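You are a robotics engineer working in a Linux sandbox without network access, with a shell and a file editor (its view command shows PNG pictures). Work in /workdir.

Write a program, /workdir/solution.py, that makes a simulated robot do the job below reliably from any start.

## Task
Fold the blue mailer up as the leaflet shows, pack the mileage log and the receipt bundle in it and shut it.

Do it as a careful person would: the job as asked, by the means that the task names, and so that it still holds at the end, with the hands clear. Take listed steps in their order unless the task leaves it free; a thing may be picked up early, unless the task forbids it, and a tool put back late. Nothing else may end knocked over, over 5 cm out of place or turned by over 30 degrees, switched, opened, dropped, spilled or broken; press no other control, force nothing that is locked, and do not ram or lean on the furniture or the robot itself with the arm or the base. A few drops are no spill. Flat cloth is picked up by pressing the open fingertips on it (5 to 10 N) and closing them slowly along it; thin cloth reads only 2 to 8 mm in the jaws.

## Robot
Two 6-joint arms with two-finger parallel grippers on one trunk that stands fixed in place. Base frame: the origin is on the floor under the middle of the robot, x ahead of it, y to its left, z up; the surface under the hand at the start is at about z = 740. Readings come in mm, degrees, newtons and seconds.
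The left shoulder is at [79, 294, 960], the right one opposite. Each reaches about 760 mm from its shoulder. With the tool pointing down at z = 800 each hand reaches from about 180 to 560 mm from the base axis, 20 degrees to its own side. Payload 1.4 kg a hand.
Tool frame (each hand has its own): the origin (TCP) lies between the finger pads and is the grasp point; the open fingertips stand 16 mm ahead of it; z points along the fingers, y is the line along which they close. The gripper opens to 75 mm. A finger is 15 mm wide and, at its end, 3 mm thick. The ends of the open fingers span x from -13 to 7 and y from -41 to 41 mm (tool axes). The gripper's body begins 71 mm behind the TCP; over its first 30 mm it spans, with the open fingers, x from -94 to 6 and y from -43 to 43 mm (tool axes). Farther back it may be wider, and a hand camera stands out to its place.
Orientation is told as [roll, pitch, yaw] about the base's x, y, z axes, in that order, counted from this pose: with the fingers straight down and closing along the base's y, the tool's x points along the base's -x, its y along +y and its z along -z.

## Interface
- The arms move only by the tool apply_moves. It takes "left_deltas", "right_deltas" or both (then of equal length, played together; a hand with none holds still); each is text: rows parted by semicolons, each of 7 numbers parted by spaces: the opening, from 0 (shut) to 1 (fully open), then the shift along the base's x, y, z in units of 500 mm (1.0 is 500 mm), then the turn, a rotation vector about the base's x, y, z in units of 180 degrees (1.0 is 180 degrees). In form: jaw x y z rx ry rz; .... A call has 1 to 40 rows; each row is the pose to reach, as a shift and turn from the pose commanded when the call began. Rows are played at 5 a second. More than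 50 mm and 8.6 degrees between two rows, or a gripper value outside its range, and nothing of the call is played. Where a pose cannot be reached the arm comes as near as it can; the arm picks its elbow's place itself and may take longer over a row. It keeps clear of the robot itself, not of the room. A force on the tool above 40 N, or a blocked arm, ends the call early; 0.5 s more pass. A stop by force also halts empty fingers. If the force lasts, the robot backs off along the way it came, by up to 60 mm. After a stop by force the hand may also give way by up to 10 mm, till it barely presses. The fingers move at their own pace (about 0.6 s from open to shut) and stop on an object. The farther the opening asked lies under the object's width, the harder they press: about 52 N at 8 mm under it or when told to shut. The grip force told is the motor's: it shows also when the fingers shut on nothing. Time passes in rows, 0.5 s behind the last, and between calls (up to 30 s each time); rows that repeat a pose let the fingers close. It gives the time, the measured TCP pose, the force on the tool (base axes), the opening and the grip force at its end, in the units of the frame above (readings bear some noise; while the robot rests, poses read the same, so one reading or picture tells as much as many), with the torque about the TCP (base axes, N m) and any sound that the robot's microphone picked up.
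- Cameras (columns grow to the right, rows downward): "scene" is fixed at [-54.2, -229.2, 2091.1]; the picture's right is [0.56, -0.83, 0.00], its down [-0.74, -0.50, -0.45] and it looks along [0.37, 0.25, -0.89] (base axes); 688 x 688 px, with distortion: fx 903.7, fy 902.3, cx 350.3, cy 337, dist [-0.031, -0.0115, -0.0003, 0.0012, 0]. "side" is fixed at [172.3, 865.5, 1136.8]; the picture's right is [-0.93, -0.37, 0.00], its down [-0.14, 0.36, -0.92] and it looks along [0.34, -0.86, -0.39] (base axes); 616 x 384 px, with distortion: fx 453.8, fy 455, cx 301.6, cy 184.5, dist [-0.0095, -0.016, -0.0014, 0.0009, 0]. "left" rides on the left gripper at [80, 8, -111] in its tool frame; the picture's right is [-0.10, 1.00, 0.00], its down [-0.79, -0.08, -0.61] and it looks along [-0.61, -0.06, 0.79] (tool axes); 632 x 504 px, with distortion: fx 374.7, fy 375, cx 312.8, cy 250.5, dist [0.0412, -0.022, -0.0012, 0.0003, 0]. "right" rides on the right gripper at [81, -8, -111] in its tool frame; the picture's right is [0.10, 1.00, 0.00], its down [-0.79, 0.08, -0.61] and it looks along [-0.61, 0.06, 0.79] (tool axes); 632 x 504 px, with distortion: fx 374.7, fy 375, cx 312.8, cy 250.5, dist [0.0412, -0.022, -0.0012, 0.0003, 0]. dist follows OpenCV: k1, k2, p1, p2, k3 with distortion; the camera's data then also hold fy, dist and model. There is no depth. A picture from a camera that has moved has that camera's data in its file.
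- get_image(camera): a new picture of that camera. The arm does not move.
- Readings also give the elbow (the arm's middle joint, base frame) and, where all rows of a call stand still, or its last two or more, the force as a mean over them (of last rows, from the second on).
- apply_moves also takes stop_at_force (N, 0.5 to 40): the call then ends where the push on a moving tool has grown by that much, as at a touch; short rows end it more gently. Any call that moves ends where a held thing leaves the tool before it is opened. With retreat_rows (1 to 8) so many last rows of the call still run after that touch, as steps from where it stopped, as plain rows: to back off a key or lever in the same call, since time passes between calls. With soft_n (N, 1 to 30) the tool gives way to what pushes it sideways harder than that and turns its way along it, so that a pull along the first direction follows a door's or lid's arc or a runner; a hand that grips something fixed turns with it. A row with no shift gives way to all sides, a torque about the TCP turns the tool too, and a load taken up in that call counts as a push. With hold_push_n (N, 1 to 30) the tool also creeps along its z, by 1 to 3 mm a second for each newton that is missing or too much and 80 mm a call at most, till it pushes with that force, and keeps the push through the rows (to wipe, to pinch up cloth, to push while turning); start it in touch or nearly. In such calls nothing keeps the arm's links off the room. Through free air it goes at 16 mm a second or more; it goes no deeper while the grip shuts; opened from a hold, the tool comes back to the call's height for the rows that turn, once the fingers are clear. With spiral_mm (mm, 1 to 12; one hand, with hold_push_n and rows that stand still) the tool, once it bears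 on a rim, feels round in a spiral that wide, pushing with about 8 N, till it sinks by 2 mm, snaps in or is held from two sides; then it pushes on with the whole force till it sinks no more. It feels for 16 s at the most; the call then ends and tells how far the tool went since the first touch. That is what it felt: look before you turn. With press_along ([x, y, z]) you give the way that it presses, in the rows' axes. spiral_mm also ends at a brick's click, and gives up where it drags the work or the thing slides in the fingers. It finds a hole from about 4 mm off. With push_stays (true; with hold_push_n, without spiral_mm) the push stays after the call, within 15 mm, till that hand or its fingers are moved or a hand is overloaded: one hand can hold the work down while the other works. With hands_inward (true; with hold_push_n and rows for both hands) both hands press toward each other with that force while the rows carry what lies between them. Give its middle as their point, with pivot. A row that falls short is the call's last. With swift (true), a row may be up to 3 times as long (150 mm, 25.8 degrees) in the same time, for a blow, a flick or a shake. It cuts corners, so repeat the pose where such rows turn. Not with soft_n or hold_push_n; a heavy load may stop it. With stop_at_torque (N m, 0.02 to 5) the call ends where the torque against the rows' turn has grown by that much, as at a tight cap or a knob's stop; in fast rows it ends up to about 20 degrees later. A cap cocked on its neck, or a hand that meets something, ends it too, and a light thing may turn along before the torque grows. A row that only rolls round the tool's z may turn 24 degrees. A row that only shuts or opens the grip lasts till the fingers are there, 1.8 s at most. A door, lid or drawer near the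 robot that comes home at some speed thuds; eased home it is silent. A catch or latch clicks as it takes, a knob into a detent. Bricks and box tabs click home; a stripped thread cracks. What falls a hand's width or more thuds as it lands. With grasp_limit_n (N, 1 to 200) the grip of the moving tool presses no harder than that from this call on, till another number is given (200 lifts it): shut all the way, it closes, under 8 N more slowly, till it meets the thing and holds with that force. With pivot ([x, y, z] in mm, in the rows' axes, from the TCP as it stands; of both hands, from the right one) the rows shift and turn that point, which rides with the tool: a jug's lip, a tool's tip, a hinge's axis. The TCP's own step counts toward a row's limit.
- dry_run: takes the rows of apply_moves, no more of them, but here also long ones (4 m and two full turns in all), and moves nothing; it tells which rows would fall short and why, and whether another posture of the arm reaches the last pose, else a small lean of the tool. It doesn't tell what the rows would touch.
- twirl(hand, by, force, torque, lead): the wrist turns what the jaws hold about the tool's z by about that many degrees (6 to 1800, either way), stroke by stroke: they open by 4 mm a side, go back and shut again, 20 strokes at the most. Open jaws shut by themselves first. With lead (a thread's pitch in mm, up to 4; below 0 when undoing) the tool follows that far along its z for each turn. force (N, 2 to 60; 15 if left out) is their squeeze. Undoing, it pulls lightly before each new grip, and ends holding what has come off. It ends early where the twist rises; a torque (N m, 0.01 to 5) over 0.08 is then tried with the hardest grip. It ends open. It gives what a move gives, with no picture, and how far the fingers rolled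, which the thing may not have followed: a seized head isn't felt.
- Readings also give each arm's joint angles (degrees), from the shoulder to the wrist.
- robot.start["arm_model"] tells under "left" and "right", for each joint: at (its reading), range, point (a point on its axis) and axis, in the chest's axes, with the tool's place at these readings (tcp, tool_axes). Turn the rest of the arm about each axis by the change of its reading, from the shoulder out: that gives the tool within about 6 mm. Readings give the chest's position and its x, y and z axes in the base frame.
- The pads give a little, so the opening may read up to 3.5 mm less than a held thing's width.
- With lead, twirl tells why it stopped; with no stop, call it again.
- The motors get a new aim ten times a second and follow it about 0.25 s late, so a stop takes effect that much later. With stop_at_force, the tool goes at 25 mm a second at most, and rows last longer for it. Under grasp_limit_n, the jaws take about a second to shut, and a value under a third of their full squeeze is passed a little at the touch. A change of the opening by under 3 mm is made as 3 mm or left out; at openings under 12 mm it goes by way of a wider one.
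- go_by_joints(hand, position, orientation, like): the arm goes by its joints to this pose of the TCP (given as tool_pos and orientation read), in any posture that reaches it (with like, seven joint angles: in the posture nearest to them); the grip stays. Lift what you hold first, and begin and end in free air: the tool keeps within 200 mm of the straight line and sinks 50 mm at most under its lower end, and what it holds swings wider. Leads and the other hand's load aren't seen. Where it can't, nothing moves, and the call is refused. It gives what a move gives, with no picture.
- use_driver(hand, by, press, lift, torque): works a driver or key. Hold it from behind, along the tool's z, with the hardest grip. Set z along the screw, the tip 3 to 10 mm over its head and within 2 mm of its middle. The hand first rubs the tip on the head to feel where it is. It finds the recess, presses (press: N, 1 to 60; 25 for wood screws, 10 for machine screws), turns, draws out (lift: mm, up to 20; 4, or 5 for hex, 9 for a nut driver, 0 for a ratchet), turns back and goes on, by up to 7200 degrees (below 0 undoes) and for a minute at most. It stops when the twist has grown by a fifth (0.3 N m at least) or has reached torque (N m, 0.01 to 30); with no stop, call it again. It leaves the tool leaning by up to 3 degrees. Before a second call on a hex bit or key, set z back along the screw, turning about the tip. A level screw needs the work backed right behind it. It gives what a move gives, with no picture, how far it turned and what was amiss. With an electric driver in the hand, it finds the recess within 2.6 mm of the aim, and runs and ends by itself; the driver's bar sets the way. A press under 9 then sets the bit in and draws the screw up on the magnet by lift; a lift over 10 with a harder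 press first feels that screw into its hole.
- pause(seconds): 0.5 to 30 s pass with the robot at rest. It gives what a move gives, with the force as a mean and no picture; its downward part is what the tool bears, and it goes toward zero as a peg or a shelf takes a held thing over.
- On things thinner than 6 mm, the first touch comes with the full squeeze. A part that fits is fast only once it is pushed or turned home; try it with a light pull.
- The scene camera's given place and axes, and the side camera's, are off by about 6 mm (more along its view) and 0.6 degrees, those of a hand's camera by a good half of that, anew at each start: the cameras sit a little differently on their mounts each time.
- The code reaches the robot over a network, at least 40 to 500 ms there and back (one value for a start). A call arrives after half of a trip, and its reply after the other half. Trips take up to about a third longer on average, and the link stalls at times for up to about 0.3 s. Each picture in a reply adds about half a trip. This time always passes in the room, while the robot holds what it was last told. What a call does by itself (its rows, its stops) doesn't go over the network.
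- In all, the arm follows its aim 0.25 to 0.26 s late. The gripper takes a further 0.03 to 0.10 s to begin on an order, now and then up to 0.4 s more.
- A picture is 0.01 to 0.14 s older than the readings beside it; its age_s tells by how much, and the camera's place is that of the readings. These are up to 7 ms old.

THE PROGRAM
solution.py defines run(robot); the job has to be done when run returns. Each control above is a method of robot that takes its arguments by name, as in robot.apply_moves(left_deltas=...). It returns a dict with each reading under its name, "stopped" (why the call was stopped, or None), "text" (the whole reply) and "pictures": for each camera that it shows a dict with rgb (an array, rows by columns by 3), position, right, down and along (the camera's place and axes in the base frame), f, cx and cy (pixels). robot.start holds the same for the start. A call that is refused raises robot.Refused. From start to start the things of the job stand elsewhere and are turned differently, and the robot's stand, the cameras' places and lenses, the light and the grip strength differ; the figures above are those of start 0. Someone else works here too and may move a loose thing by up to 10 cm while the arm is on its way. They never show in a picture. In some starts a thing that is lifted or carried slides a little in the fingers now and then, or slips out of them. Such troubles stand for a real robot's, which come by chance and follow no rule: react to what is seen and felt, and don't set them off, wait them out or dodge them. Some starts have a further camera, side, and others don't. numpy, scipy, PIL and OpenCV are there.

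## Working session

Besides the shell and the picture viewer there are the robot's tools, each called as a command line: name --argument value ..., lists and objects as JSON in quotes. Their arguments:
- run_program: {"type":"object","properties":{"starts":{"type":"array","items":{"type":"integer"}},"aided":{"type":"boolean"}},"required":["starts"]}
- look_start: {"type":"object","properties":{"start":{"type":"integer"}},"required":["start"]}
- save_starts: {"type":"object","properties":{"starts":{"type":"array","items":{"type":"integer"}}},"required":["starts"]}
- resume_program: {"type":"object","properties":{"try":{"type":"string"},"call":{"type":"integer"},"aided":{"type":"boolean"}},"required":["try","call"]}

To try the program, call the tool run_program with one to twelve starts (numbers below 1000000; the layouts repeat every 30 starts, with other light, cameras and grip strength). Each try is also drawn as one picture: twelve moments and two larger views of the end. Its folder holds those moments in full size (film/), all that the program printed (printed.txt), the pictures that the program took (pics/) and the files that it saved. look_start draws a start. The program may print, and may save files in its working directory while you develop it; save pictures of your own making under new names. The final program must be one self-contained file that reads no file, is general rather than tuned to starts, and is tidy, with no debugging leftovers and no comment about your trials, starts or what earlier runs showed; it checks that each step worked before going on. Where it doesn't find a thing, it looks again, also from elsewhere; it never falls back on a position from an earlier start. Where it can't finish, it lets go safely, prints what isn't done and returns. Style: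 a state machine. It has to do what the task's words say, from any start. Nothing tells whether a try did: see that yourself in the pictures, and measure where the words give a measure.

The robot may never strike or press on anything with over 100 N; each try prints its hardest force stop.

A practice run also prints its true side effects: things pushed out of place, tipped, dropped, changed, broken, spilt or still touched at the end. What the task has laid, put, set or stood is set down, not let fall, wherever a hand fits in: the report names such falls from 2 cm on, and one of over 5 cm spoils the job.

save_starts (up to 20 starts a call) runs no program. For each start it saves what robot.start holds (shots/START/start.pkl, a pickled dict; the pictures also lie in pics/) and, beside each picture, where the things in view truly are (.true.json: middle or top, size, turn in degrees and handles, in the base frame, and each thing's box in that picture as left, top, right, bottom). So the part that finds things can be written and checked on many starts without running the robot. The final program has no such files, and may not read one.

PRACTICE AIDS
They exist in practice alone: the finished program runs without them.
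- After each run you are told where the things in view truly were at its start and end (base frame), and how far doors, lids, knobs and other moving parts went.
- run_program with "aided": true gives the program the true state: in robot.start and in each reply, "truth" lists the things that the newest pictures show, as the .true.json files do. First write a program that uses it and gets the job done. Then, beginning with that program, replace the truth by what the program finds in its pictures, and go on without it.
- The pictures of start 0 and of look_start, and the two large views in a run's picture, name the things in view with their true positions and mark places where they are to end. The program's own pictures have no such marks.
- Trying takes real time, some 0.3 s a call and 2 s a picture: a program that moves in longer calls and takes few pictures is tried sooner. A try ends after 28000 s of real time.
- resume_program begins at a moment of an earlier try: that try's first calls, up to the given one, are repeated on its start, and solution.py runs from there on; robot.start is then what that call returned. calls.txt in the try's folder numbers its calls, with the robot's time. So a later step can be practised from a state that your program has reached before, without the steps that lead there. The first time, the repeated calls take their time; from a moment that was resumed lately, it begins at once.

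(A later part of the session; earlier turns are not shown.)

```bash
cd /workdir; cat src/d_rig.py src/f_machine.py
```

```text
# ---------------------------------------------------------------- the robot

FULL_WIDTH = 75.0
# pose: where the tool truly is to be; width: the opening in mm; loads: pairs of a force that it exerts and where.
Way = namedtuple('Way', 'pose width loads', defaults=(None, ()))
# What the motors are told.
Order = namedtuple('Order', 'pose width joints')


def rows_between(a, b, step, turn):
    count = max(1, math.ceil(max(np.max(np.divide(apart(a[hand].pose, b[hand].pose), [step, turn])) for hand in a) - 1e-6))
    return [{hand: Order(between(a[hand].pose, b[hand].pose, s), *(u + s * (v - u) for u, v in zip(a[hand][1:], b[hand][1:])))
             for hand in a} for s in np.arange(1, count + 1) / count]


def row_text(start, order):
    shift, turn = order.pose[:3, 3] - start.pose[:3, 3], rotvec(order.pose[:3, :3] @ start.pose[:3, :3].T)
    return ' '.join(f'{v:.6f}' for v in (np.clip(order.width / FULL_WIDTH, 0, 1), *shift / 500, *turn / 180))


def aim(place, z, x=None, y=None, at=TIP):
    """Tool pose with its point `at` on a place, pointing along z, its x or y as near as can be to the one given."""
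    z = unit(z)
    y = unit(np.cross(z, x if y is None else np.cross(y, z)))
    R = np.array([np.cross(y, z), y, z]).T
    return frame(R, np.asarray(place, float) - R @ at)


def lean(tilt, toward, camera):
    """A hand with the fingers down and its camera toward one heading, then tilted toward another."""
    upright = aim([0, 0, 0], -EZ, x=[cos(camera), sin(camera), 0])[:3, :3]
    return rot(tilt * np.array([-sin(toward), cos(toward), 0])) @ upright


def pad(finger, width):
    """The end of one finger's pad in the tool's frame."""
    return TIP + [0, finger * width / 2, 0]


def shifted(way, by):
    return way._replace(pose=frame(p=by) @ way.pose, loads=())


def raised(way, height):
    return shifted(way, height * EZ)


def drawn_back(way, length):
    return shifted(way, -length * way.pose[:3, 2])


def pressing(way, force):
    return way._replace(loads=[(np.asarray(force, float), TIP)])


def thrusting(way, force):
    return pressing(way, force * way.pose[:3, 2])


def grid(*ranges, step=20):
    axes = [np.linspace(a, b, 1 + math.ceil((b - a) / step)) for a, b in ranges]
    return np.stack(np.meshgrid(*axes), -1).reshape(-1, len(ranges))


TRUNK = np.vstack([grid((160, 160), (-440, 440), (790, 850)), grid((60, 160), (-440, 440), (850, 850))])


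@functools.cache
def hand_planes(width):
    return [np.unique(ConvexHull(hull).equations.round(4), axis=0) for hull in hand_hulls(width)]


@functools.cache
def hand_points(width):
    return np.vstack([a + (b - a) * s for hull in hand_hulls(width) for a in hull for b in hull
                      for s in (0, 0.25, 0.5)]).round()[::2]


@functools.cache
def finger_points(width):
    return np.vstack([np.linspace(a, b, 50) for hull in hand_hulls(width)[:2] for a, b in itertools.combinations(hull, 2)])


def hand_gap(pose, width, points):
    """How far a hand stays from a cloud of points."""
    local = put(inv(pose), points)
    local = local[np.abs(local - [0, 0, -90]).max(1) < 190]
    return min((local @ planes[:, :3].T + planes[:, 3]).max(1).min(initial=90) for planes in hand_planes(round(width)))


class Rig:
    """Moves the hands to true poses and keeps the belief up to date."""

    def __init__(self, robot):
        self.robot, self.reading = robot, robot.start
        chest = np.array(robot.start['chest position'], float).round()
        self.arms = {hand: Arm(robot.start['arm_model'][hand], chest) for hand in HANDS}
        self.belief = Belief(self.arms)
        self.holder = None  # the hand that grips the mailer
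        self.hold = None  # the method that gave it its hold
        self.held = None  # where the mailer is in that hand, unless it stands on the table
        self.load = None  # what the right hand has picked up to pack
        self.room = np.zeros((0, 3))  # points of what stands behind the work
        self.clicks, self.clicks_before, self.put_in = 0, {}, set()
        self.told = {hand: Order(self.read_pose(hand), FULL_WIDTH, self.joints(hand)) for hand in HANDS}
        self.goal = {hand: Way(self.tool(hand), FULL_WIDTH) for hand in HANDS}
        self.astray = set(HANDS)  # hands whose commanded pose is only roughly known

    def listen(self, reply):
        self.clicks += sum(line.count('click') for line in reply['text'].splitlines() if line.startswith('heard'))
        return reply

    def read_pose(self, hand):
        return frame(from_rpy(self.reading[hand + '_orientation']), self.reading[hand + '_tool_pos'])

    def joints(self, hand):
        return self.arms[hand].solve(self.read_pose(hand), np.array(self.reading[hand + '_joint angles'])[JOINTS])[0]

    def width(self, hand):
        return self.reading[hand + '_width']

    def tool(self, hand):
        return self.belief.tool(hand, self.joints(hand))

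    def order_for(self, hand, way, last):
        """What to command so that the soft arm comes to lie as the way asks."""
        q, error = self.belief.joints_for(hand, way.pose, last.joints)
        if error > 2 or self.arms[hand].spare(q) < 1:
            raise Trouble(f'the {hand} hand cannot reach {way.pose[:3, 3].round()}')
        q = q + sum(self.arms[hand].give(q, force, at) for force, at in way.loads)
        return Order(self.arms[hand].forward(q), last.width if way.width is None else way.width, q)

    def halfway(self, hand, a, b):
        """Midway between two orders, turned the way round that the wrist allows."""
        q = (a.joints + b.joints) / 2
        return Order(frame(self.arms[hand].forward(q)[:3, :3], (a.pose[:3, 3] + b.pose[:3, 3]) / 2), (a.width + b.width) / 2, q)

    def move(self, step=12, turn=5, hold=0, **paths):
        """Takes one hand or both through lists of ways, by at most `step` mm and `turn` degrees a row."""
        orders = [{hand: self.told[hand] for hand in paths}]
        for i in range(max(map(len, paths.values()))):
            last = orders[-1]
            order = {hand: self.order_for(hand, ways[min(i, len(ways) - 1)], last[hand]) for hand, ways in paths.items()}
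            if max(np.abs(order[hand].joints - last[hand].joints).max() for hand in paths) > 90:
                orders.append({hand: self.halfway(hand, last[hand], order[hand]) for hand in paths})
            orders.append(order)
        for hand, ways in paths.items():
            self.goal[hand] = ways[-1]._replace(width=orders[-1][hand].width)
        rows = [row for a, b in zip(orders, orders[1:]) for row in rows_between(a, b, step, turn)] + orders[-1:] * hold
        hitches = 0
        while rows:
            played, why = self.play(rows[:40])
            rows = rows[played:]
            if why:
                hitches += 1
                trouble = self.trouble_with(why, paths, hitches)
                if trouble:
                    self.goal.update({hand: Way(self.tool(hand), self.told[hand].width) for hand in paths})
                    raise trouble
                for hand in set(HANDS) - set(paths):
                    if self.goal[hand].loads:
                        self.move(**{hand: [self.goal[hand]]})
                rows = rows_between({hand: self.told[hand] for hand in paths}, rows[0], 12, 5) + rows[1:]

    def trouble_with(self, why, moving, hitches):
        """Nothing is amiss if card slid out of fingers that only push it, or if the resting hand felt a jolt."""
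        named = re.search(r'\((\w+) hand\)', why)
        hand, slipped = named and named[1], 'left the tool' in why
        if slipped and self.load and hand == 'right':
            self.load = None
            return Trouble('the load slipped out of the fingers')
        if slipped and hand == self.holder:
            self.carry_with(None)
            return Lost('the mailer slipped out of the fingers')
        if hitches > 8 or not slipped and hand in (None, *moving):
            return Trouble(f'a move was cut short: {why}')

    def play(self, rows):
        """One call. Returns how many rows are done and why it stopped, if it did."""
        rest = {hand: self.measured(hand) for hand in HANDS}
        self.reading = self.listen(self.robot.apply_moves(**{
            hand + '_deltas': ';'.join(row_text(self.told[hand], row[hand]) for row in rows) for hand in rows[0]}))
        self.told.update(rows[-1])
        if self.held is not None:
            self.belief.put_root(self.tool(self.holder) @ self.held)
        why, done = self.reading['stopped'], len(rows)
        if why:
            # A stop sets the aim of both hands to where they are.
            row = re.search(r'row (\d+)', why)
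            done = min(done, int(row[1]) if row else 1) - 1
            self.told.update({hand: self.measured(hand)._replace(width=rows[done][hand].width) if hand in rows[0]
                              else rest[hand] for hand in HANDS})
            self.astray = set(HANDS)
        elif 'out of reach' in self.reading['text']:
            # A row that falls short is the call's last.
            short = re.findall(r'row (\d+):.*short by ([\d.]+) mm and ([\d.]+) deg', self.reading['text'])
            done, *miss = np.array(short or [(done, 99, 99)], float).max(0).astype(int)
            self.told.update({hand: order._replace(joints=self.joints(hand)) for hand, order in rows[done - 1].items()})
            self.astray |= set(rows[0])
            why = None if max(miss) < 6 else 'out of reach'
        return done, why

    def measured(self, hand):
        return Order(self.read_pose(hand), self.told[hand].width, self.joints(hand))

    def reaches(self, hand, way, spare=3):
        q, error = self.belief.joints_for(hand, way.pose, self.told[hand].joints)
        return error < 0.5 and self.arms[hand].spare(q) > spare and hand_gap(self.arms[hand].forward(q), way.width or 0, TRUNK) > 25

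    def arm_points(self, hand, q):
        """Points along the forearm and the wrist."""
        joints = self.arms[hand].chain(q + self.belief.x[Belief.OFFSETS[hand]])[1]
        return np.vstack([np.linspace(joints[2], joints[3], 7), joints[4:]])

    def arm_hulls(self, hand):
        joints = self.arms[hand].chain(self.joints(hand) + self.belief.x[Belief.OFFSETS[hand]])[1]
        ball = unit([v for v in itertools.product((-1, 0, 1), repeat=3) if any(v)])
        return [np.vstack([a + 45 * ball, b + 45 * ball]) for a, b in zip(joints, joints[1:])]

    def route_gap(self, hand, route, width, things):
        """The least room that hand and arm have on the way, leaving out where it begins and ends."""
        other = OTHER[hand]
        beside = put(self.tool(other), hand_points(round(self.told[other].width)))
        other_arm, gaps = self.arm_points(other, self.told[other].joints), []
        for q in route:
            pose, arm = self.belief.tool(hand, q), self.arm_points(hand, q)
            gaps.append(min(hand_gap(pose, width, things), hand_gap(self.arms[hand].forward(q), width, TRUNK) - 16,
                            hand_gap(pose, width, beside) - 14, hand_gap(pose, width, other_arm) - 55,
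                            put(pose, hand_points(round(width)))[:, 2].min() - TABLE,
                            cdist(arm, things).min() - 45, cdist(arm, beside).min() - 55, cdist(arm, other_arm).min() - 100))
        return np.min(np.array(gaps) - np.minimum(0, np.minimum(gaps[0], gaps[-1]) - 16))

    def card(self):
        return put(self.belief.mailer(), card_points(self.belief.angles()))

    def route(self, hand, way):
        """Ways through the air that take an empty hand there, round whatever is in between."""
        here = self.goal[hand]._replace(loads=())
        way = way._replace(width=here.width if way.width is None else way.width, loads=())
        things = np.vstack([self.card(), self.room])
        outward = [0, SIDE[hand], 0.6]
        detours = [lambda w: w, lambda w: drawn_back(w, 70), lambda w: raised(w, 90),
                   lambda w: shifted(drawn_back(w, 40), np.multiply(outward, 100)), lambda w: raised(drawn_back(w, 70), 130)]
        pairs = sorted(itertools.product(range(len(detours)), repeat=2), key=sum)
        best = (-np.inf, None)
        for stops in ([[detours[a](here), detours[b](way)] for a, b in pairs]
                      + [[detours[a](here), self.parked(hand), detours[b](way)] for a, b in pairs]):
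            route = [self.told[hand].joints]
            try:
                for stop in stops + [way]:
                    q = self.order_for(hand, stop, Order(None, 0, route[-1])).joints
                    route += list(np.linspace(route[-1], q, 1 + math.ceil(np.abs(q - route[-1]).max() / 5 - 0.01))[1:])
            except Trouble:
                continue
            gap = self.route_gap(hand, route, max(here.width, way.width), things)
            if gap > best[0]:
                best = (gap, route)
            if gap > 14:
                break
        return [Way(self.belief.tool(hand, q), way.width) for q in best[1][1:]] + [way] if best[0] > 0 else []

    def go(self, hand, way):
        route = self.route(hand, way)
        if not route:
            raise Trouble(f'the {hand} hand finds no clear way to {way.pose[:3, 3].round()}')
        self.move(step=40, turn=8, **{hand: route})

    def go_any(self, hand, ways):
        """Goes to the first of the ways that can be reached."""
        for way in ways:
            if self.reaches(hand, way) and self.route(hand, way):
                return self.go(hand, way)
        raise Trouble(f'the {hand} hand finds no clear way to {ways[0].pose[:3, 3].round()}')

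    def parked(self, hand):
        return Way(frame(lean(0, 0, 180 + SIDE[hand] * 30), [270, SIDE[hand] * 430, 950]))

    def park(self, *hands):
        for hand in hands:
            self.go(hand, self.parked(hand))
            if hand in self.astray:
                pose, _, q = self.told[hand]
                self.reading = self.robot.go_by_joints(hand=hand, position=pose[:3, 3].tolist(), orientation=to_rpy(pose),
                                                       like=np.insert(q, 2, 0).tolist())
                self.astray.discard(hand)

    def at(self, place, R, width=None, point=TIP):
        """A way given in the mailer's frame."""
        return Way(self.belief.mailer() @ frame(R, np.asarray(place, float) - R @ point), width)

    def against(self, name, angle, spot, R, gap=0, angles=None):
        """The way in which shut fingers, turned as R in the mailer's frame, push a panel to an angle from outside.
        The spot is a point of the panel as it lies flat."""
        panel = unfolded({**self.belief.angles(), **(angles or {}), name: angle})[name]
        pose = frame(R, put(panel, [*spot, 0]) - R @ TIP)
        points = put(inv(panel) @ pose, finger_points(0))
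        points = points[(panel_at(points) == NAMES.index(name)) & (points[:, 2] < 30)]
        first = points[points[:, 2].argmax()]
        pose = self.belief.mailer() @ frame(p=-panel[:3, 2] * (first[2] + gap)) @ pose
        lever = (first - PANELS[name].hinge) @ PANELS[name].out
        force = self.belief.mailer()[:3, :3] @ panel[:3, 2] * crease_moment(name, angle) / lever
        return Way(pose, 0, [] if gap else [(force, TIP)])

    def carry(self, *poses, **pace):
        """Takes the held mailer through poses."""
        self.move(**pace, **{self.holder: [Way(pose @ inv(self.held)) for pose in poses]})

    def look(self, camera, guesses=(), reach=25):
        self.belief, seen = self.belief.after(self.picture(camera), reach, guesses)
        if seen.fails():
            raise Lost(f'the {camera} camera does not show the mailer where it should be')
        if self.held is not None:
            self.carry_with(self.holder)
        return seen

    def measure(self, camera, name, *angles):
        """Looks how far a crease is folded, with some angles in mind."""
        self.look(camera, [(name, angle) for angle in angles])

    def wait(self, seconds):
        self.reading = self.listen(self.robot.pause(seconds=seconds))

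    def grip(self, hand, width):
        self.move(hold=3, **{hand: [self.goal[hand]._replace(width=width)]})

    def pinch(self, hand, least=1):
        self.grip(hand, 0)
        if self.width(hand) < least:
            raise Lost(f'the {hand} fingers have shut on nothing')

    def relax(self, hand):
        self.move(hold=1, **{hand: [self.goal[hand]._replace(loads=())]})

    def carry_with(self, hand, panel=None):
        self.belief.hang_from(panel or self.belief.root)
        self.holder, self.held = hand, inv(self.tool(hand)) @ self.belief.root_pose() if hand else None

    def picture(self, camera):
        picture = Picture(camera, self.listen(self.robot.get_image(camera=camera))['pictures'][camera])
        if camera in HANDS:
            picture.mount = inv(self.read_pose(camera)) @ picture.pose
            picture.joints, picture.width = self.joints(camera), self.width(camera)
        back = inv(self.belief.camera(picture))
        for hand in HANDS:
            hulls = hand_hulls(self.width(hand))[:3 if hand == camera else None]
            picture.hide([put(back @ self.tool(hand), hull) for hull in hulls], 15 if camera in HANDS else 7)
        picture.hide([put(back, TRUNK)], 21 if camera in HANDS else 3)
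        if camera == 'scene':
            picture.hide([put(back, hull) for hand in HANDS for hull in self.arm_hulls(hand)], 3)
        return picture


# ---------------------------------------------------------------- the state machine

Step = namedtuple('Step', 'name hold work args', defaults=((),))
PLAN = [
    Step('fold up the back wall', Holding.hold_base, Folding.fold_back_wall),
    Step('fold up the front wall', Holding.hold_base, Folding.fold_front_wall),
    Step('turn in the left ears', Holding.hold_front_wall, Folding.fold_ears, ['left']),
    Step('raise the left side', Holding.hold_front_wall, Folding.raise_strip, ['left']),
    Step('right the back wall', Holding.hold_front_wall, Folding.right_back_wall),
    Step('lock the left side', Holding.hold_front_wall, Folding.lock_wall, ['left']),
    Step('turn in the right ears', Holding.hold_left_wall, Folding.fold_ears, ['right']),
    Step('raise the right side', Holding.hold_left_wall, Folding.raise_strip, ['right']),
    Step('lock the right side', Holding.hold_left_wall, Folding.lock_wall, ['right']),
    Step('pack the mileage log', Holding.stand_to_pack, Packing.pack, [ITEMS[0], 0]),
    Step('pack the receipt bundle', Holding.stand_to_pack, Packing.pack, [ITEMS[1], THICK]),
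    Step('fold the right wing', Holding.hold_lid, Shutting.fold_wing, ['right']),
    Step('fold the tuck flap', Holding.hold_lid, Shutting.fold_tuck),
    Step('fold the left wing', Holding.hold_front, Shutting.fold_wing, ['left']),
    Step('shut the lid', Holding.stand_to_shut, Shutting.shut_lid)]
TRIES = 5


class Job(Shutting):
    """Each state returns the next one. A trouble leads to back_off, to release or, after too many, to give_up."""

    def __init__(self, robot):
        super().__init__(robot)
        self.plan, self.troubles, self.calibrated = list(PLAN), 0, False
        self.setbacks = (Trouble, robot.Refused, ValueError, ArithmeticError)  # the last two: geometry without a solution

    def run(self, state=None):
        state = state or self.begin
        while state:
            try:
                state = state()
            except self.setbacks as trouble:
                state = self.react(state, trouble)

    def react(self, state, trouble):
        print(f'Trouble in trying to {self.plan[0].name}: {trouble}')
        self.troubles += 1
        if self.troubles >= TRIES:
            return self.give_up
        # What is still pinched in the air is not let go at the first doubt.
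        aloft = self.hold == Holding.hold_base and self.width('right') > 1 and self.troubles < 3
        keeps_hold = state == self.work and self.hold and (aloft or not isinstance(trouble, Lost))
        return self.back_off if keeps_hold else self.release

    def begin(self):
        self.move(step=40, turn=8, **{hand: [self.parked(hand)._replace(width=FULL_WIDTH)] for hand in HANDS})
        return self.search

    def search(self):
        if not self.calibrated:
            self.belief = Belief(self.arms)
        self.find_mailer()
        self.park(*HANDS)
        if not self.calibrated:
            self.calibrate()
            self.calibrated = True
        if self.plan[0].work == Folding.fold_front_wall and self.belief.angle('front wall') > 35:
            self.plan.pop(0)
        return self.take_hold

    def take_hold(self):
        hold = self.plan[0].hold
        if hold != self.hold:
            self.hold = None
            hold(self)
            self.hold = hold
        return self.work

    def work(self):
        step = self.plan[0]
        if not step.work(self, *step.args):
            raise Trouble('the check fails')
        self.plan.pop(0)
        self.troubles = 0
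        return self.take_hold if self.plan else self.finish

    def back_off(self):
        """The working hand gets clear, the holding one stays."""
        for hand in HANDS:
            if hand != self.holder:
                self.withdraw(hand)
        return self.take_hold

    def clear_hands(self):
        self.hold = None
        for hand in sorted(HANDS, key=lambda hand: hand == self.holder):
            with contextlib.suppress(*self.setbacks):
                if hand == self.holder:
                    self.lay_down()
            with contextlib.suppress(*self.setbacks):
                self.withdraw(hand)
        self.carry_with(None)
        if self.belief.angle('front wall') > 35 and self.belief.angle('left inner wall') < 80:
            self.belief.expect('front wall', 66, 8)

    def release(self):
        self.clear_hands()
        return self.search

    def give_up(self):
        self.clear_hands()
        print('Not done:', ', '.join(step.name for step in self.plan))

    def finish(self):
        print('The mailer is folded, packed and shut.')


def run(robot):
    Job(robot).run()
```

```bash
cd /workdir; cat src/a_geom.py src/b_mailer.py src/c_witems.py
```

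```text
import contextlib
import copy
import functools
import itertools
import math
import re
from collections import namedtuple

import cv2
import numpy as np
from numpy.linalg import inv, norm
from scipy.spatial import ConvexHull
from scipy.spatial.distance import cdist

TABLE = 740.0
HANDS = ('left', 'right')
OTHER = {'left': 'right', 'right': 'left'}
SIDE = {'left': 1, 'right': -1}
EX, EY, EZ = np.eye(3)


class Trouble(Exception):
    """A step did not work out."""


class Lost(Trouble):
    """The mailer is not where it was believed to be."""


# ---------------------------------------------------------------- geometry (mm, degrees)

def sin(a):
    return math.sin(math.radians(a))


def cos(a):
    return math.cos(math.radians(a))


def unit(v):
    v = np.asarray(v, float)
    return v / norm(v, axis=-1, keepdims=True)


def rot(vector):
    return cv2.Rodrigues(np.radians(np.asarray(vector, float)))[0]


def rotvec(R):
    return np.degrees(cv2.Rodrigues(np.ascontiguousarray(R[:3, :3]))[0].ravel())


def frame(R=None, p=None):
    M = np.eye(4)
    if R is not None:
        M[:3, :3] = R
    if p is not None:
        M[:3, 3] = p
    return M


def about(point, vector):
    R = rot(vector)
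    return frame(R, point - R @ point)


def put(M, points):
    return np.asarray(points, float) @ M[:3, :3].T + M[:3, 3]


def between(A, B, s):
    return frame(rot(s * rotvec(B[:3, :3] @ A[:3, :3].T)) @ A[:3, :3], A[:3, 3] + s * (B[:3, 3] - A[:3, 3]))


def blend(table, key):
    """Interpolates between the rows of a table."""
    return np.array([np.interp(key, list(table), column) for column in zip(*table.values())])


def apart(A, B):
    return norm(A[:3, 3] - B[:3, 3]), norm(rotvec(A[:3, :3] @ B[:3, :3].T))


def heading(v):
    return math.degrees(math.atan2(v[1], v[0]))


def flat(x, y, yaw, z=TABLE):
    return frame(rot(EZ * yaw), [x, y, z])


def squared_up(R):
    u, _, vt = np.linalg.svd(R)
    return u @ vt


DOWN = np.diag([-1.0, 1.0, -1.0])


def from_rpy(rpy):
    return rot(EZ * rpy[2]) @ rot(EY * rpy[1]) @ rot(EX * rpy[0]) @ DOWN


def to_rpy(pose):
    R = pose[:3, :3] @ DOWN
    return [heading(R[2, [2, 1]]), -math.degrees(math.asin(R[2, 0])), heading(R[:, 0])]


# ---------------------------------------------------------------- arm

JOINTS = [0, 1, 3, 4, 5, 6]
SERVO_STIFFNESS = np.array([80, 80, 80, 10, 10, 10.0])  # N m per radian
TIP = np.array([1.0, 0.0, 16.0])


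class Arm:
    """Kinematics of one arm as its motors read it."""

    def __init__(self, model, chest):
        self.at = np.array(model['at'], float)[JOINTS]
        self.limits = np.array(model['range'], float)[JOINTS]
        self.points = np.array(model['point'], float)[JOINTS] + chest
        self.axes = unit(np.array(model['axis'], float)[JOINTS])
        self.tool = frame(squared_up(np.array(model['tool_axes'], float).T), np.array(model['tcp']) + chest)

    def chain(self, q):
        """Tool pose, and a point on and the direction of each joint's axis."""
        M, points, axes = np.eye(4), [], []
        for point, axis, turn in zip(self.points, self.axes, q - self.at):
            points.append(put(M, point))
            axes.append(M[:3, :3] @ axis)
            M = M @ about(point, axis * turn)
        return M @ self.tool, np.array(points), np.array(axes)

    def forward(self, q):
        return self.chain(q)[0]

    def solve(self, pose, near):
        """Joint angles for a pose, and what is left of the error."""
        best = self.descend(pose, near)
        for swing in (-60, 60):
            if best[1] > 0.5:
                best = min(best, self.descend(pose, np.array([near[0], 10, 120, swing, 45, 0])), key=lambda found: found[1])
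        return best

    def descend(self, pose, q):
        for _ in range(40):
            M, points, axes = self.chain(q)
            error = np.r_[pose[:3, 3] - M[:3, 3], 200 * np.radians(rotvec(pose[:3, :3] @ M[:3, :3].T))]
            if np.abs(error).max() < 0.03:
                break
            J = np.vstack([np.cross(axes, M[:3, 3] - points).T, 200 * axes.T])
            step = np.degrees(np.linalg.solve(J.T @ J + 25 * np.eye(6), J.T @ error))
            q = np.clip(q + step * min(1, 25 / np.abs(step).max()), *self.limits.T)
        return q, norm(error)

    def spare(self, q):
        """Degrees left to the nearest joint limit."""
        return np.minimum(q - self.limits[:, 0], self.limits[:, 1] - q).min()

    def give(self, q, force, at):
        """How far the soft joints give way while the tool's point `at` pushes with a force."""
        M, points, axes = self.chain(q)
        return np.degrees(np.cross(axes, put(M, at) - points) @ force / 1000 / SERVO_STIFFNESS)


# ---------------------------------------------------------------- mailer
# Its frame: origin under the middle of the base, x toward the lid, y to the left, z up.

CARD = 3.0
WALL_X, WALL_H = 46.5, 55.0
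EAR_Y, OUTER_Y, TOP_Y, INNER_Y, STRIP_END = 79.9, 83.3, 138.3, 145.2, 198.0
LID_X, TUCK_X, WING_Y, SLOT_Y = 101.5, 191.0, 72.0, 76.3

# hinge: a point of the crease; out: the way the panel runs from it; cuts: its cut edges, counterclockwise.
Panel = namedtuple('Panel', 'parent hinge out outline cuts')


def both_sides(half):
    return [(x, -y) for x, y in half[::-1] if y] + half


def build_panels():
    panels = {}

    def add(name, parent, hinge, out, cuts, sx=1, sy=1):
        cuts = [np.array(cut, float)[::sx * sy] * [sx, sy] for cut in cuts[::sx * sy]]
        panels[name] = Panel(parent, np.array([hinge[0] * sx, hinge[1] * sy, CARD / 2]),
                             np.array([out[0] * sx, out[1] * sy, 0.0]), np.vstack(cuts), cuts)

    def corners(*points):
        return [[p] for p in points]

    add('base', None, (0, 0), (1, 0),
        corners((WALL_X, -OUTER_Y), (WALL_X, OUTER_Y), (-WALL_X, OUTER_Y), (-WALL_X, -OUTER_Y)))
    rim = both_sides([(90.7, 0), (91.5, 4.2), (93.8, 7.8), (97.3, 10.1), (101.5, 11), (101.5, EAR_Y)])
    add('front wall', 'base', (WALL_X, 0), (1, 0), [[(WALL_X, -EAR_Y)], rim, [(WALL_X, EAR_Y)]], sx=-1)
    add('back wall', 'base', (WALL_X, 0), (1, 0),
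        corners((WALL_X, -EAR_Y), (LID_X, -EAR_Y), (LID_X, EAR_Y), (WALL_X, EAR_Y)))
    add('lid', 'back wall', (LID_X, 0), (1, 0),
        corners((LID_X, -WING_Y), (TUCK_X, -WING_Y), (TUCK_X, WING_Y), (LID_X, WING_Y)))
    add('tuck flap', 'lid', (TUCK_X, 0), (1, 0),
        [both_sides([(241, 43), (238.7, 53), (233.5, 60.5), (226, 65.4), (217, 67), (TUCK_X, 67)])])
    ear = [(99.3, EAR_Y), (98.6, 97), (84, 122), (54, 122), (50, 118), (50, EAR_Y)]
    wing = [(185.3, WING_Y), (170, 117.5), (143, 117.5), (135, 112.5), (128, 107.5), (121, 101.8), (115.5, 96.3),
            (111, 90.5), (107.8, 85.5), (105.6, 79), (104.8, WING_Y)]
    for hand, s in SIDE.items():
        add(hand + ' front ear', 'front wall', (0, EAR_Y), (0, 1), [ear], sx=-1, sy=s)
        add(hand + ' back ear', 'back wall', (0, EAR_Y), (0, 1), [ear], sy=s)
        add(hand + ' lid wing', 'lid', (0, WING_Y), (0, 1), [wing], sy=s)
        add(hand + ' outer wall', 'base', (0, OUTER_Y), (0, 1),
            [[(48, OUTER_Y), (48, TOP_Y)], [(-48, TOP_Y), (-48, OUTER_Y)]], sy=s)
        add(hand + ' wall top', hand + ' outer wall', (0, TOP_Y), (0, 1),
            [[(44, TOP_Y), (44, INNER_Y)], [(-44, INNER_Y), (-44, TOP_Y)]], sy=s)
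        add(hand + ' inner wall', hand + ' wall top', (0, INNER_Y), (0, 1),
            [[(44, INNER_Y), (41, STRIP_END), (11, STRIP_END)], [(-11, STRIP_END), (-41, STRIP_END), (-44, INNER_Y)]],
            sy=s)
    return panels


PANELS = build_panels()
NAMES = list(PANELS)
CREASES = NAMES[1:]


def lineage(name):
    return [] if name == 'base' else lineage(PANELS[name].parent) + [name]


def unfolded(angles):
    """Each panel's pose in the mailer's frame, given the fold angles by name."""
    poses = {'base': np.eye(4)}
    for name in CREASES:
        panel = PANELS[name]
        poses[name] = poses[panel.parent] @ about(panel.hinge, np.cross(panel.out, EZ) * angles.get(name, 0))
    return poses


def edge_samples():
    """Points along all edges of the flat blank's panels: panel number, place, outward direction, whether it is a cut."""
    slots = [np.array([(-11, -2.5), (-11, 2.5), (11, 2.5), (11, -2.5), (-11, -2.5)]) + [0, s * SLOT_Y] for s in (1, -1)]
    lines = [('base', slot, True) for slot in slots]
    for name in CREASES:
        panel = PANELS[name]
        lines += [(name, cut, True) for cut in panel.cuts]
        lines += [(name, panel.outline[[-1, 0]], False), (panel.parent, panel.outline[[0, -1]], False)]
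    samples = []
    for name, line, cut in lines:
        for a, b in zip(line, line[1:]):
            n = max(1, int(norm(b - a) / (4 if cut else 8)))
            samples += [(NAMES.index(name), [*(a + (b - a) * (i + 0.5) / n), CARD / 2], np.cross([*unit(b - a), 0], EZ), cut)
                        for i in range(n)]
    return map(np.array, zip(*samples))


def panel_map():
    """The flat blank at two pixels a millimetre, each pixel holding its panel's number (255 outside)."""
    image = np.full((1000, 1000), 255, np.uint8)
    for k, name in enumerate(NAMES):
        cv2.fillPoly(image, [np.round((PANELS[name].outline + 250) * 2).astype(np.int32)], k)
    return image


EDGE_PANEL, EDGE_PLACE, EDGE_OUT, EDGE_CUT = edge_samples()
PANEL_MAP = panel_map()
CARRIED = np.array([[crease in lineage(name) for crease in CREASES] for name in NAMES], int)


def panel_at(points):
    index = np.clip(np.round((points[..., :2] + 250) * 2), 0, 999).astype(int)
    return PANEL_MAP[index[..., 1], index[..., 0]]


def first_hit(poses, eye, targets):
    """For rays from the eye: the share of the way to each target at which they meet a panel, and which."""
    share, which = np.full(len(targets), np.inf), np.full(len(targets), -1)
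    for k, name in enumerate(NAMES):
        back = inv(poses[name])
        start, way = put(back, eye), (targets - eye) @ back[:3, :3].T
        s = (CARD / 2 - start[2]) / np.where(np.abs(way[:, 2]) < 1e-6, 1e-6, way[:, 2])
        hit = (s > 0) & (s < share) & (panel_at(start + way * s[:, None]) == k)
        share[hit], which[hit] = s[hit], k
    return share, which


def face_samples(step=10):
    places = np.mgrid[-100:241:step, -195:196:step].reshape(2, -1).T.astype(float)
    places = places[panel_at(places) != 255]
    rim = np.flatnonzero(EDGE_CUT)[::2]
    return np.r_[panel_at(places), EDGE_PANEL[rim]], np.vstack([np.c_[places, [CARD / 2] * len(places)], EDGE_PLACE[rim]])


FACE_PANEL, FACE_PLACE = face_samples()


def card_points(angles):
    """Points all over the card, in the mailer's frame."""
    poses = np.array(list(unfolded(angles).values()))[FACE_PANEL]
    return np.einsum('nij,nj->ni', poses[:, :3, :3], FACE_PLACE) + poses[:, :3, 3]


def fold_axes(name, angle):
    """At a fold angle: the way the panel runs from its crease and the way it folds, in its parent's frame."""
    out = PANELS[name].out
    return out * cos(angle) + EZ * sin(angle), EZ * cos(angle) - out * sin(angle)


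def crease_moment(name, angle):
    """N mm that it takes to fold a crease this far."""
    length = {'wall': 160 if 'outer' not in name and 'inner' not in name else 92, 'lid': 144, 'flap': 134, 'ear': 49,
              'wing': 80, 'top': 88}[name.split()[-1]]
    return 1.3 * length * max(0, min(1, angle / 15))


# ---------------------------------------------------------------- the things to pack

THICK, TRAY = 16.0, 4.0
BRIGHT, GREEN, YELLOW = np.array([[1, 1, 1], [-3, 3, 0], [3, 0, -3]]) / 3
# least, least_packed: how well the marks must show outside and inside the mailer.
# marks: (a colour that falls off across a line of the top face, by about how much, a point, the way across, half its length)
Item = namedtuple('Item', 'name breadth least least_packed marks')
ITEMS = [
    Item('mileage log', 52, 0.43, 0.28,
         [(GREEN, 0.3, (u, s * 26), (0, s), 16) for u in (-39, -6, 27) for s in (1, -1)]
         + [(GREEN, 0.3, (u, v), (np.sign(u), 0), 11) for u in (-55, 45) for v in (-13, 13)]
         + [(GREEN, 0.12, (u, v), (0, s), 10) for u, v, s in ((-32, -7, -1), (22, -7, -1), (-32, -15, 1), (22, -15, 1), (-5, 7, 1))]
         + [(GREEN, 0.12, (-5 + s * 14, 11), (-s, 0), 4) for s in (1, -1)]),
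    Item('receipt bundle', 50, 0.55, 0.62,
         [(BRIGHT, 0.3, (u, s * 25), (0, s), 16) for u in (-33, 33) for s in (1, -1)]
         + [(BRIGHT, 0.3, (s * 50, v), (s, 0), 11) for v in (-13, 13) for s in (1, -1)]
         + [(YELLOW, 0.2, (s * 16, v), (s, 0), 11) for v in (-13, 13) for s in (1, -1)])]


def find_item(picture, camera, item, near, reach, yaws):
    """Best pose of an item's underside in the plane of a pose near it, and how well its marks show there (1 at best)."""
    step, border = max(2, reach / 80), 70
    n, m = int((reach + border) / step), int(border / step)
    offsets = np.stack(np.meshgrid(*[np.arange(-n, n + 1) * step] * 2, [0], indexing='ij'), -1)[:, :, 0]
    seen = put(inv(camera) @ near, offsets + THICK * EZ)
    pixels = picture.project(seen)
    view = np.log(sample(cv2.GaussianBlur(picture.rgb, (0, 0), 0.8), pixels).astype(np.float32) + 12)
    view = np.dstack([view, picture.shows(pixels) & (seen[..., 2] > 20)]).astype(np.float32)
    best = (-np.inf, None)
    for yaw in yaws:
        turned = cv2.warpAffine(view, cv2.getRotationMatrix2D((n, n), -yaw, 1), view.shape[:2])
        score, means = 0, {}
        for colour, fall, point, across, half in item.marks:
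            size = tuple(int((7 if c else 2 * half) / step) | 1 for c in across[::-1])
            if size not in means:
                means[size] = cv2.blur(turned, size)
            inner, outer = (means[size][m + i:i - m, m + j:j - m] for i, j in
                            np.round((np.array(point) + np.outer([-4, 4], across)) / step).astype(int))
            known = np.minimum(inner[..., 3], outer[..., 3]) > 0.9
            shown = np.tanh((inner - outer)[..., :3] @ colour.astype(np.float32) / fall)
            score = score + known * np.clip(2.5 * shown - 0.6, -0.8, shown.clip(0)) / len(item.marks)
        i, j = np.unravel_index(score.argmax(), score.shape)
        if score[i, j] > best[0]:
            best = (score[i, j], near @ frame(rot(EZ * yaw)) @ frame(p=offsets[i + m, j + m]))
    return best[1], best[0]
```

```bash
cd /workdir; ls runs/122_start42 | head -30; grep -n 'CP\|Trouble\|item' runs/122_start42/log.txt | tail -60 | cut -c1-220; cat dev/dv.py | head -150
```

```text
calls.txt
film
film.png
log.txt
pics
printed.txt
snap_001_scene.pkl
snap_002_left.pkl
snap_003_left.pkl
snap_004_left.pkl
snap_005_right.pkl
snap_006_right.pkl
snap_007_right.pkl
snap_008_scene.pkl
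snap_009_scene.pkl
snap_010_left.pkl
snap_011_left.pkl
snap_012_scene.pkl
snap_013_left.pkl
snap_014_scene.pkl
snap_015_scene.pkl
snap_016_scene.pkl
snap_017_left.pkl
snap_018_scene.pkl
snap_019_scene.pkl
snap_020_scene.pkl
snap_021_left.pkl
snap_022_left.pkl
snap_023_left.pkl
snap_024_left.pkl
1:CP search_bw call 21 t 37.4
5:CP pre_bw call 38 t 76.8
12:CP pre_fw call 64 t 129.1
18:CP pre_lears call 85 t 175.3
24:CP pre_lraise call 99 t 223.4
29:CP pre_rbw call 112 t 248.9
32:CP pre_llock call 117 t 257.9
40:CP pre_rears call 150 t 326.9
46:CP pre_rraise call 164 t 373.3
51:CP pre_rlock call 179 t 400.6
61:CP pre_log call 212 t 476.2
62:  item 46 scene mileage [-5.6 -1.1  0. ]  in box 
63:  item 47 right mileage [-9.5  0.5  0. ]  in box 
66:CP trouble223 call 223 t 490.6
67:Trouble in trying to pack the mileage log: the fingers do not have the mileage log
68:CP pre_log_225 call 225 t 496.9
69:  item 52 scene mileage [-5.8 -1.8  0. ]  in box 
70:  item 53 right mileage [-9.8  2.2  0. ]  in box 
73:CP trouble236 call 236 t 510.7
74:Trouble in trying to pack the mileage log: the fingers do not have the mileage log
75:CP pre_log_238 call 238 t 516.7
76:  item 58 scene mileage [-5.9 -1.6  0. ]  in box 
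77:  item 59 right mileage [-3.9  2.4  0. ]  in box 
80:CP trouble249 call 249 t 529.8
81:Trouble in trying to pack the mileage log: the fingers do not have the mileage log
82:CP pre_log_251 call 251 t 535.2
83:  item 64 scene mileage [-6.3 -3.9  0. ]  in box 
84:  item 65 right mileage [-4.3  0.1  0. ]  in box 
87:CP trouble262 call 262 t 548.2
88:Trouble in trying to pack the mileage log: the fingers do not have the mileage log
89:CP pre_log_264 call 264 t 553.9
90:  item 70 scene mileage [-5.8 -2.9  0. ]  in box 
91:  item 71 right mileage [-9.8 -0.9  0. ]  in box 
94:CP trouble275 call 275 t 567.5
95:Trouble in trying to pack the mileage log: the fingers do not have the mileage log
from core import *
import sys,pickle,os,time,glob,traceback
np.set_printoptions(precision=1,suppress=True,linewidth=200)
FAKE=False
def short(n): return ''.join(w[0] for w in n.split())
TAGS='bw fw lears lraise rbw llock rears rraise rlock log bundle rwing tuck lwing shut'.split()
class Spy:
    """logs truth and odd texts"""
    def __init__(s,robot): s.calls=0; s.robot=robot; s.Refused=robot.Refused; s.start=robot.start; s.truth={}; s.fresh=[]; s.take(robot.start,True)
    def take(s,r,quiet=False):
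        if r.get('truth'):
            s.fresh=[t['name'].replace('blue mailer ','') for t in r['truth']]; s.truth.update(zip(s.fresh,r['truth']))
        if 'left_tool_pos' in r:
            s.r=r; extra=[l[:150].replace('; the commanded pose is now the measured one','').replace('the held thing left the tool','LEFT') for l in r['text'].split('\n') if l and not l.startswith(('t:','left_','right_','chest','left joints','right joints','stops so far'))]
            if extra and not quiet: print('   >>',r['t'],extra)
        elif 'heard' in str(r.get('text')): print('   >> (pic)',[l for l in r['text'].split('\n') if 'heard' in l])
        return r
    def __getattr__(s,n):
        f=getattr(s.robot,n)
        def call(**k):
            s.calls+=1; return s.take(f(**k))
        return call
    def angles(s):
        m=s.truth.get('blue mailer')
        if not m: return ''
        return f"box {np.round(m['centre']).astype(int).tolist()} {m['yaw']+90:.0f} tilt {m['tilt']} "+' '.join(f"{short(n)}={s.truth[n]['now']:.0f}" for n in CREASES if n in s.fresh and abs(s.truth[n]['now'])>.9)
class Dev(Job):
    until=None
    def __init__(s,robot):
        s.n=0; s.spy=Spy(robot); super().__init__(s.spy)
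    def dump(s,data,cam,tag,**more):
        s.n+=1
        pickle.dump(dict(data,cam=cam,tag=tag,read={k:v for k,v in s.reading.items() if k not in('pictures','truth','text')},truth=dict(s.spy.truth),fresh=s.spy.fresh,x=s.belief.x.copy(),cov=s.belief.cov.copy(),slack=s.belief.slack.copy(),anchor=s.belief.anchor.copy(),root=s.belief.root,**more),open(f'snap_{s.n:03d}_{cam}.pkl','wb'))
    def picture(s,camera,tag=''):
        pic=super().picture(camera)
        s.dump(dict(rgb=pic.rgb,position=pic.pose[:3,3],right=pic.pose[:3,0],down=pic.pose[:3,1],along=pic.pose[:3,2],f=pic.focal[0],fy=pic.focal[1],cx=pic.centre[0],cy=pic.centre[1],dist=pic.dist),camera,tag,hidden=np.packbits(pic.hidden),joints=pic.joints,mount=pic.mount,width=pic.width,own=True); return pic
    def look(s,camera,*a,**k):
        seen=None
        try: seen=super().look(camera,*a,**k); return seen
        finally:
            B=s.belief.mailer(); T=s.spy.truth
            err=' '.join(f"{short(n)}{s.belief.angle(n)-T[n]['now']:+.0f}" for n in CREASES if n in s.spy.fresh and abs(s.belief.angle(n)-T[n]['now'])>7)
            print(f"  look {s.n} {camera} {seen.met if seen else '-'}/{seen.due if seen else '-'} at {put(B,[0,0,1.5])} {heading(B[:3,0]):.0f} tilt {np.degrees(np.arccos(min(1,B[2,2]))):.0f}",' '.join(f'{short(n)}={a:.0f}' for n,a in s.belief.angles().items() if abs(a)>2),'| TRUE',s.spy.angles(),'| ERR '+err if err else '')
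    def snap(s,tag,*cams):
        for c in cams or('side',):
            try: s.dump(s.listen(s.spy.get_image(camera=c))['pictures'][c],c,tag)
            except s.robot.Refused: pass
        print(f"[{tag}] t={s.reading['t']:.0f}",s.spy.angles())
    def move(s,**k):
        super().move(**k)
        f=sys._getframe(1).f_code.co_name
        if not FAKE and (f=='flatten_wall' and k['step']==3 or f=='seat_tab' and k.get('step')==3):
            h=[h for h in HANDS if h in k][0]; r=s.reading
            print(f"  {f[:4]} {h} t={r['t']} cmd={s.told[h].width:.1f} w={s.width(h)} G={r[h+'_gripper_force']} Fz={r[h+'_ft_force'][2]} tip={s.tip_on_mailer(h)} clicks={s.clicks}")
    def peek(s,cam='side'): s.listen(s.spy.get_image(camera=cam))
    def say(s,tag,*hands,at=TIP):
        o=''; B=s.belief.mailer()
        for h in hands: o+=f" | {h[0].upper()} tip {put(inv(B)@s.tool(h),at)} F {B[:3,:3].T@np.array(s.reading.get(h+'_mean force',s.reading[h+'_ft_force']))} w {s.width(h)}"
        print(f' {tag}',s.spy.angles(),o)
    def trust(s):
        for n in CREASES:
            if n in s.spy.truth: s.belief.expect(n,s.spy.truth[n]['now'],1)
    def tag(s): return TAGS[len(PLAN)-len(s.plan)] if s.plan else 'end'
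    def work(s):
        tag=s.tag(); s.save('pre_'+tag)
        nxt=super().work(); s.snap(tag,'scene')
        return None if tag==s.until else nxt
    def search(s):
        nxt=super().search(); s.save('search_'+s.tag()); return nxt
    def react(s,state,trouble):
        print('!!',s.tag(),state.__name__,'>'.join(f.name for f in traceback.extract_tb(trouble.__traceback__)[1:]),'call',s.spy.calls,'snap',s.n+1)
        s.snap('TROUBLE','scene','left','right','side'); s.save(f'trouble{s.spy.calls}')
        return super().react(state,trouble)
    def save(s,tag):
        if os.path.exists(f'state_{tag}.pkl'): tag+=f'_{s.spy.calls}'
        d={k:v for k,v in s.__dict__.items() if k not in('robot','spy','until','setbacks') and not callable(v)}; d['reading']={k:v for k,v in s.reading.items() if k!='pictures'}
        d['plan']=len(s.plan); d['hold']=s.hold and s.hold.__name__
        pickle.dump((d,s.spy.calls,s.spy.truth),open(f'state_{tag}.pkl','wb')); print('CP',tag,'call',s.spy.calls,'t',s.reading['t'])
    @classmethod
    def load(cls,robot,run,tag):
        s=cls.__new__(cls); s.robot=s.spy=Spy(robot); Job.__init__(s,s.spy)
        d,s.spy.calls,s.spy.truth=pickle.load(open(glob.glob(f'/workdir/runs/{run}*/state_{tag}.pkl')[0],'rb')); s.__dict__.update(d)
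        s.plan=PLAN[len(PLAN)-d['plan']:]; s.hold=d['hold'] and getattr(Holding,d['hold'])
        return s
def _truth_pose(s,item):
    t=s.spy.truth.get(item.name); return t and np.array(t['centre'],float)
def _see_item(s,camera,item,*a,**k):
    pose=Job.see_item(s,camera,item,*a,**k); c=_truth_pose(s,item)
    if c is not None: print(f'  item {s.n} {camera} {item.name[:7]}',None if pose is None else put(inv(pose),c)-[0,0,8],'' if item.name in s.spy.fresh else 'stale', 'in box',put(inv(flat(*s.spy.truth['blue mailer']['centre'][:2],s.spy.truth['blue mailer']['yaw']+90)),c) if c[1]>20 else '')
    return pose
def _seen_grip(s,item,grip):
    new=Job.seen_grip(s,item,grip); c=_truth_pose(s,item)
    if c is not None: print(f'  held {s.n} {item.name[:7]} moved',(new-grip)[:3,3],'truth in new frame',put(new@inv(s.tool('right')),c)-[0,0,8],'' if item.name in s.spy.fresh else 'stale')
    return new
Dev.see_item=_see_item; Dev.seen_grip=_seen_grip
```

```bash
cd /workdir; cat dev/pr.py; cat dev/q1.py | head -60; cat dev/sheet.py; grep -n 'def hand_hulls' -A22 src/c_vision.py
```

```text
from dv import *
def tab(g,hand):
    T=g.spy.truth; a={n:T[n]['now'] for n in CREASES if n in T}; s=SIDE[hand]
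    P=unfolded(a)[hand+' inner wall']; p=put(P,[0,s*(STRIP_END+3.5),1.5])
    f=lambda n:('%5.1f'%T[n]['now'] if n in T else '  ?  ')+(' ' if n in g.seen else '*')
    return 'fw %s bw %s ow %s wt %s iw %s'%tuple(f(n) for n in('front wall','back wall',hand+' outer wall',hand+' wall top',hand+' inner wall'))+' tab y %.1f z %.1f'%(s*p[1],p[2])
def show(g,tag,hand):
    g.seen=set()
    for c in('left','right'):
        g.peek(c); g.seen|=set(g.spy.fresh)
    B=g.belief.mailer(); r=g.reading
    print(f'{tag:9}',tab(g,hand),'| tip',put(inv(B)@g.tool(hand),TIP),'F',B[:3,:3].T@np.array(r.get(hand+'_mean force',r[hand+'_ft_force'])),'w',g.width(hand),'G',r[hand+'_gripper_force'])
def load(robot,*names):
    """finds the saved state whose time fits the resumed moment"""
    best=None
    for f in sorted(sum((glob.glob(f'/workdir/runs/{n}*/state_*.pkl') for n in names),[])):
        d=pickle.load(open(f,'rb'))[0]
        e=abs(d['reading']['t']-robot.start['t'])+sum(norm(np.subtract(d['reading'][h+'_tool_pos'],robot.start.get(h+'_tool_pos',d['reading'][h+'_tool_pos']))) for h in HANDS)
        if best is None or e<best[0]: best=(e,f)
    run,tag=best[1].split('/')[-2],best[1].split('state_')[1][:-4]; print('loaded',run,tag,round(best[0],1))
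    return Dev.load(robot,run,tag)
def watch(g,*cams):
    play=g.play
    def f(rows):
        r=play(rows); h=list(rows[0])
        g.snap(f"{sys._getframe(2).f_code.co_name}<{sys._getframe(3).f_code.co_name} {h} n={len(rows)} "+' '.join(f"{g.tool(k)[:3,3]} z{g.tool(k)[:3,2]} w{g.width(k)}" for k in h),*cams); return r
    g.play=f
from dv import *
import glob
class R:
    class Refused(Exception): pass
def offline(run,tag,start):
    r=R(); r.start=pickle.load(open(f'/workdir/shots/{start}/start.pkl','rb'))
    return Dev.load(r,run,tag)
import sys,glob,pickle,cv2,numpy as np,os
def sheet(run,cams=None,sel=None,cols=3,w=632,out='/workdir/pics/v.png',crop=True):
    sys.path.insert(0,'/workdir/dev'); from lib import camT,proj,ap,inv
    ims=[]
    for f in sorted(glob.glob(run+'/snap_*.pkl')):
        n=int(os.path.basename(f).split('_')[1]); 
        if sel and not(sel[0]<=n<=sel[1]): continue
        p=pickle.load(open(f,'rb'))
        if cams and p['cam'] not in cams: continue
        im=np.ascontiguousarray(p['rgb'][...,::-1]); h=int(w*.8)
        if p['cam'] in('left','right'): im=cv2.resize(im[::-1,::-1],(w,h),interpolation=cv2.INTER_AREA)
        else:
            c=np.array(p['truth']['blue mailer']['centre'])+[0,0,40] if 'blue mailer' in p['truth'] else np.array([320,130,780.])
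            Pc=ap(inv(camT(p)),c); u=proj(p,Pc); half=230*p['f']/Pc[2]; k=w/2/half
            im=cv2.warpAffine(im,np.array([[k,0,w/2-k*u[0]],[0,k,h/2-k*u[1]]]),(w,h),flags=cv2.INTER_CUBIC)
        im=np.ascontiguousarray(im)
        im=(255*(im/255.)**.8).astype(np.uint8)
        cv2.putText(im,f"{n} {p['cam']} {p['tag']}",(4,18),0,.55,(0,0,0),3);cv2.putText(im,f"{n} {p['cam']} {p['tag']}",(4,18),0,.55,(0,255,255),1)
        ims.append(im)
    while len(ims)%cols: ims.append(ims[0]*0)
    cv2.imwrite(out,np.vstack([np.hstack(ims[i:i+cols]) for i in range(0,len(ims),cols)]))
if __name__=='__main__':
    import argparse; a=argparse.ArgumentParser(); a.add_argument('-r',default=None); a.add_argument('-c',default=''); a.add_argument('-s',type=int,nargs=2); a.add_argument('-n',type=int,default=3); a.add_argument('-w',type=int,default=500)
    a=a.parse_args(); run=sorted(glob.glob('/workdir/runs/'+(a.r or '')+'*'))[-1]; print(run)
    sheet(run,a.c.split(',') if a.c else None,a.s,a.n,a.w)
73:def hand_hulls(width):
74-    """The fingers, their carriage, the motor and the camera as convex bodies in the tool's frame."""
75-    finger = [(6, 0, 16), (6, 2, 16), (-5, 0, 16), (-5, 2, 16), (6, 0, -58), (6, 24, -58), (-70, 0, -45), (-70, 18, -45),
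76-              (-94, 0, -60), (-94, 24, -60)]
77-
78-    def block(xs, ys, zs):
79-        return np.array([(x, y, z) for x in xs for y in ys for z in zs], float)
80-
81-    half = max(43, width / 2 + 24)
82-    return [(np.array(finger, float) + [0, width / 2, 0]) * [1, s, 1] for s in (1, -1)] + [
83-        block((6, -94), (-half, half), (-58, -82)), block((-12, -76), (-32, 32), (-82, -200)),
84-        block((-12, 96), (-18, 18), (-98, -130))]
85-
86-
87-def find_fingertips(picture, camera):
88-    """Pairs of a fingertip (tool's frame) and its pixel, found by the finger's outline."""
89-    light = cv2.GaussianBlur(np.log(picture.rgb[..., 1:].astype(np.float32).sum(2) + 40), (0, 0), 0.8)
90-    found, back = [], inv(camera)
91-    shifts = np.stack(np.meshgrid(np.arange(-18, 18.1, 0.5), np.arange(-18, 18.1, 0.5)), -1).reshape(-1, 2)
92-    for s in (1, -1):
93-        corners = np.array([(5.5, 6.8, -7), (5.5, 1.7, 16), (5.5, 0, 16), (-4.5, 0, 16), (-19, 0, 1)])
94-        corners = (corners + [0, picture.width / 2, 0]) * [1, s, 1]
95-        outline = picture.project(put(back, corners))
```

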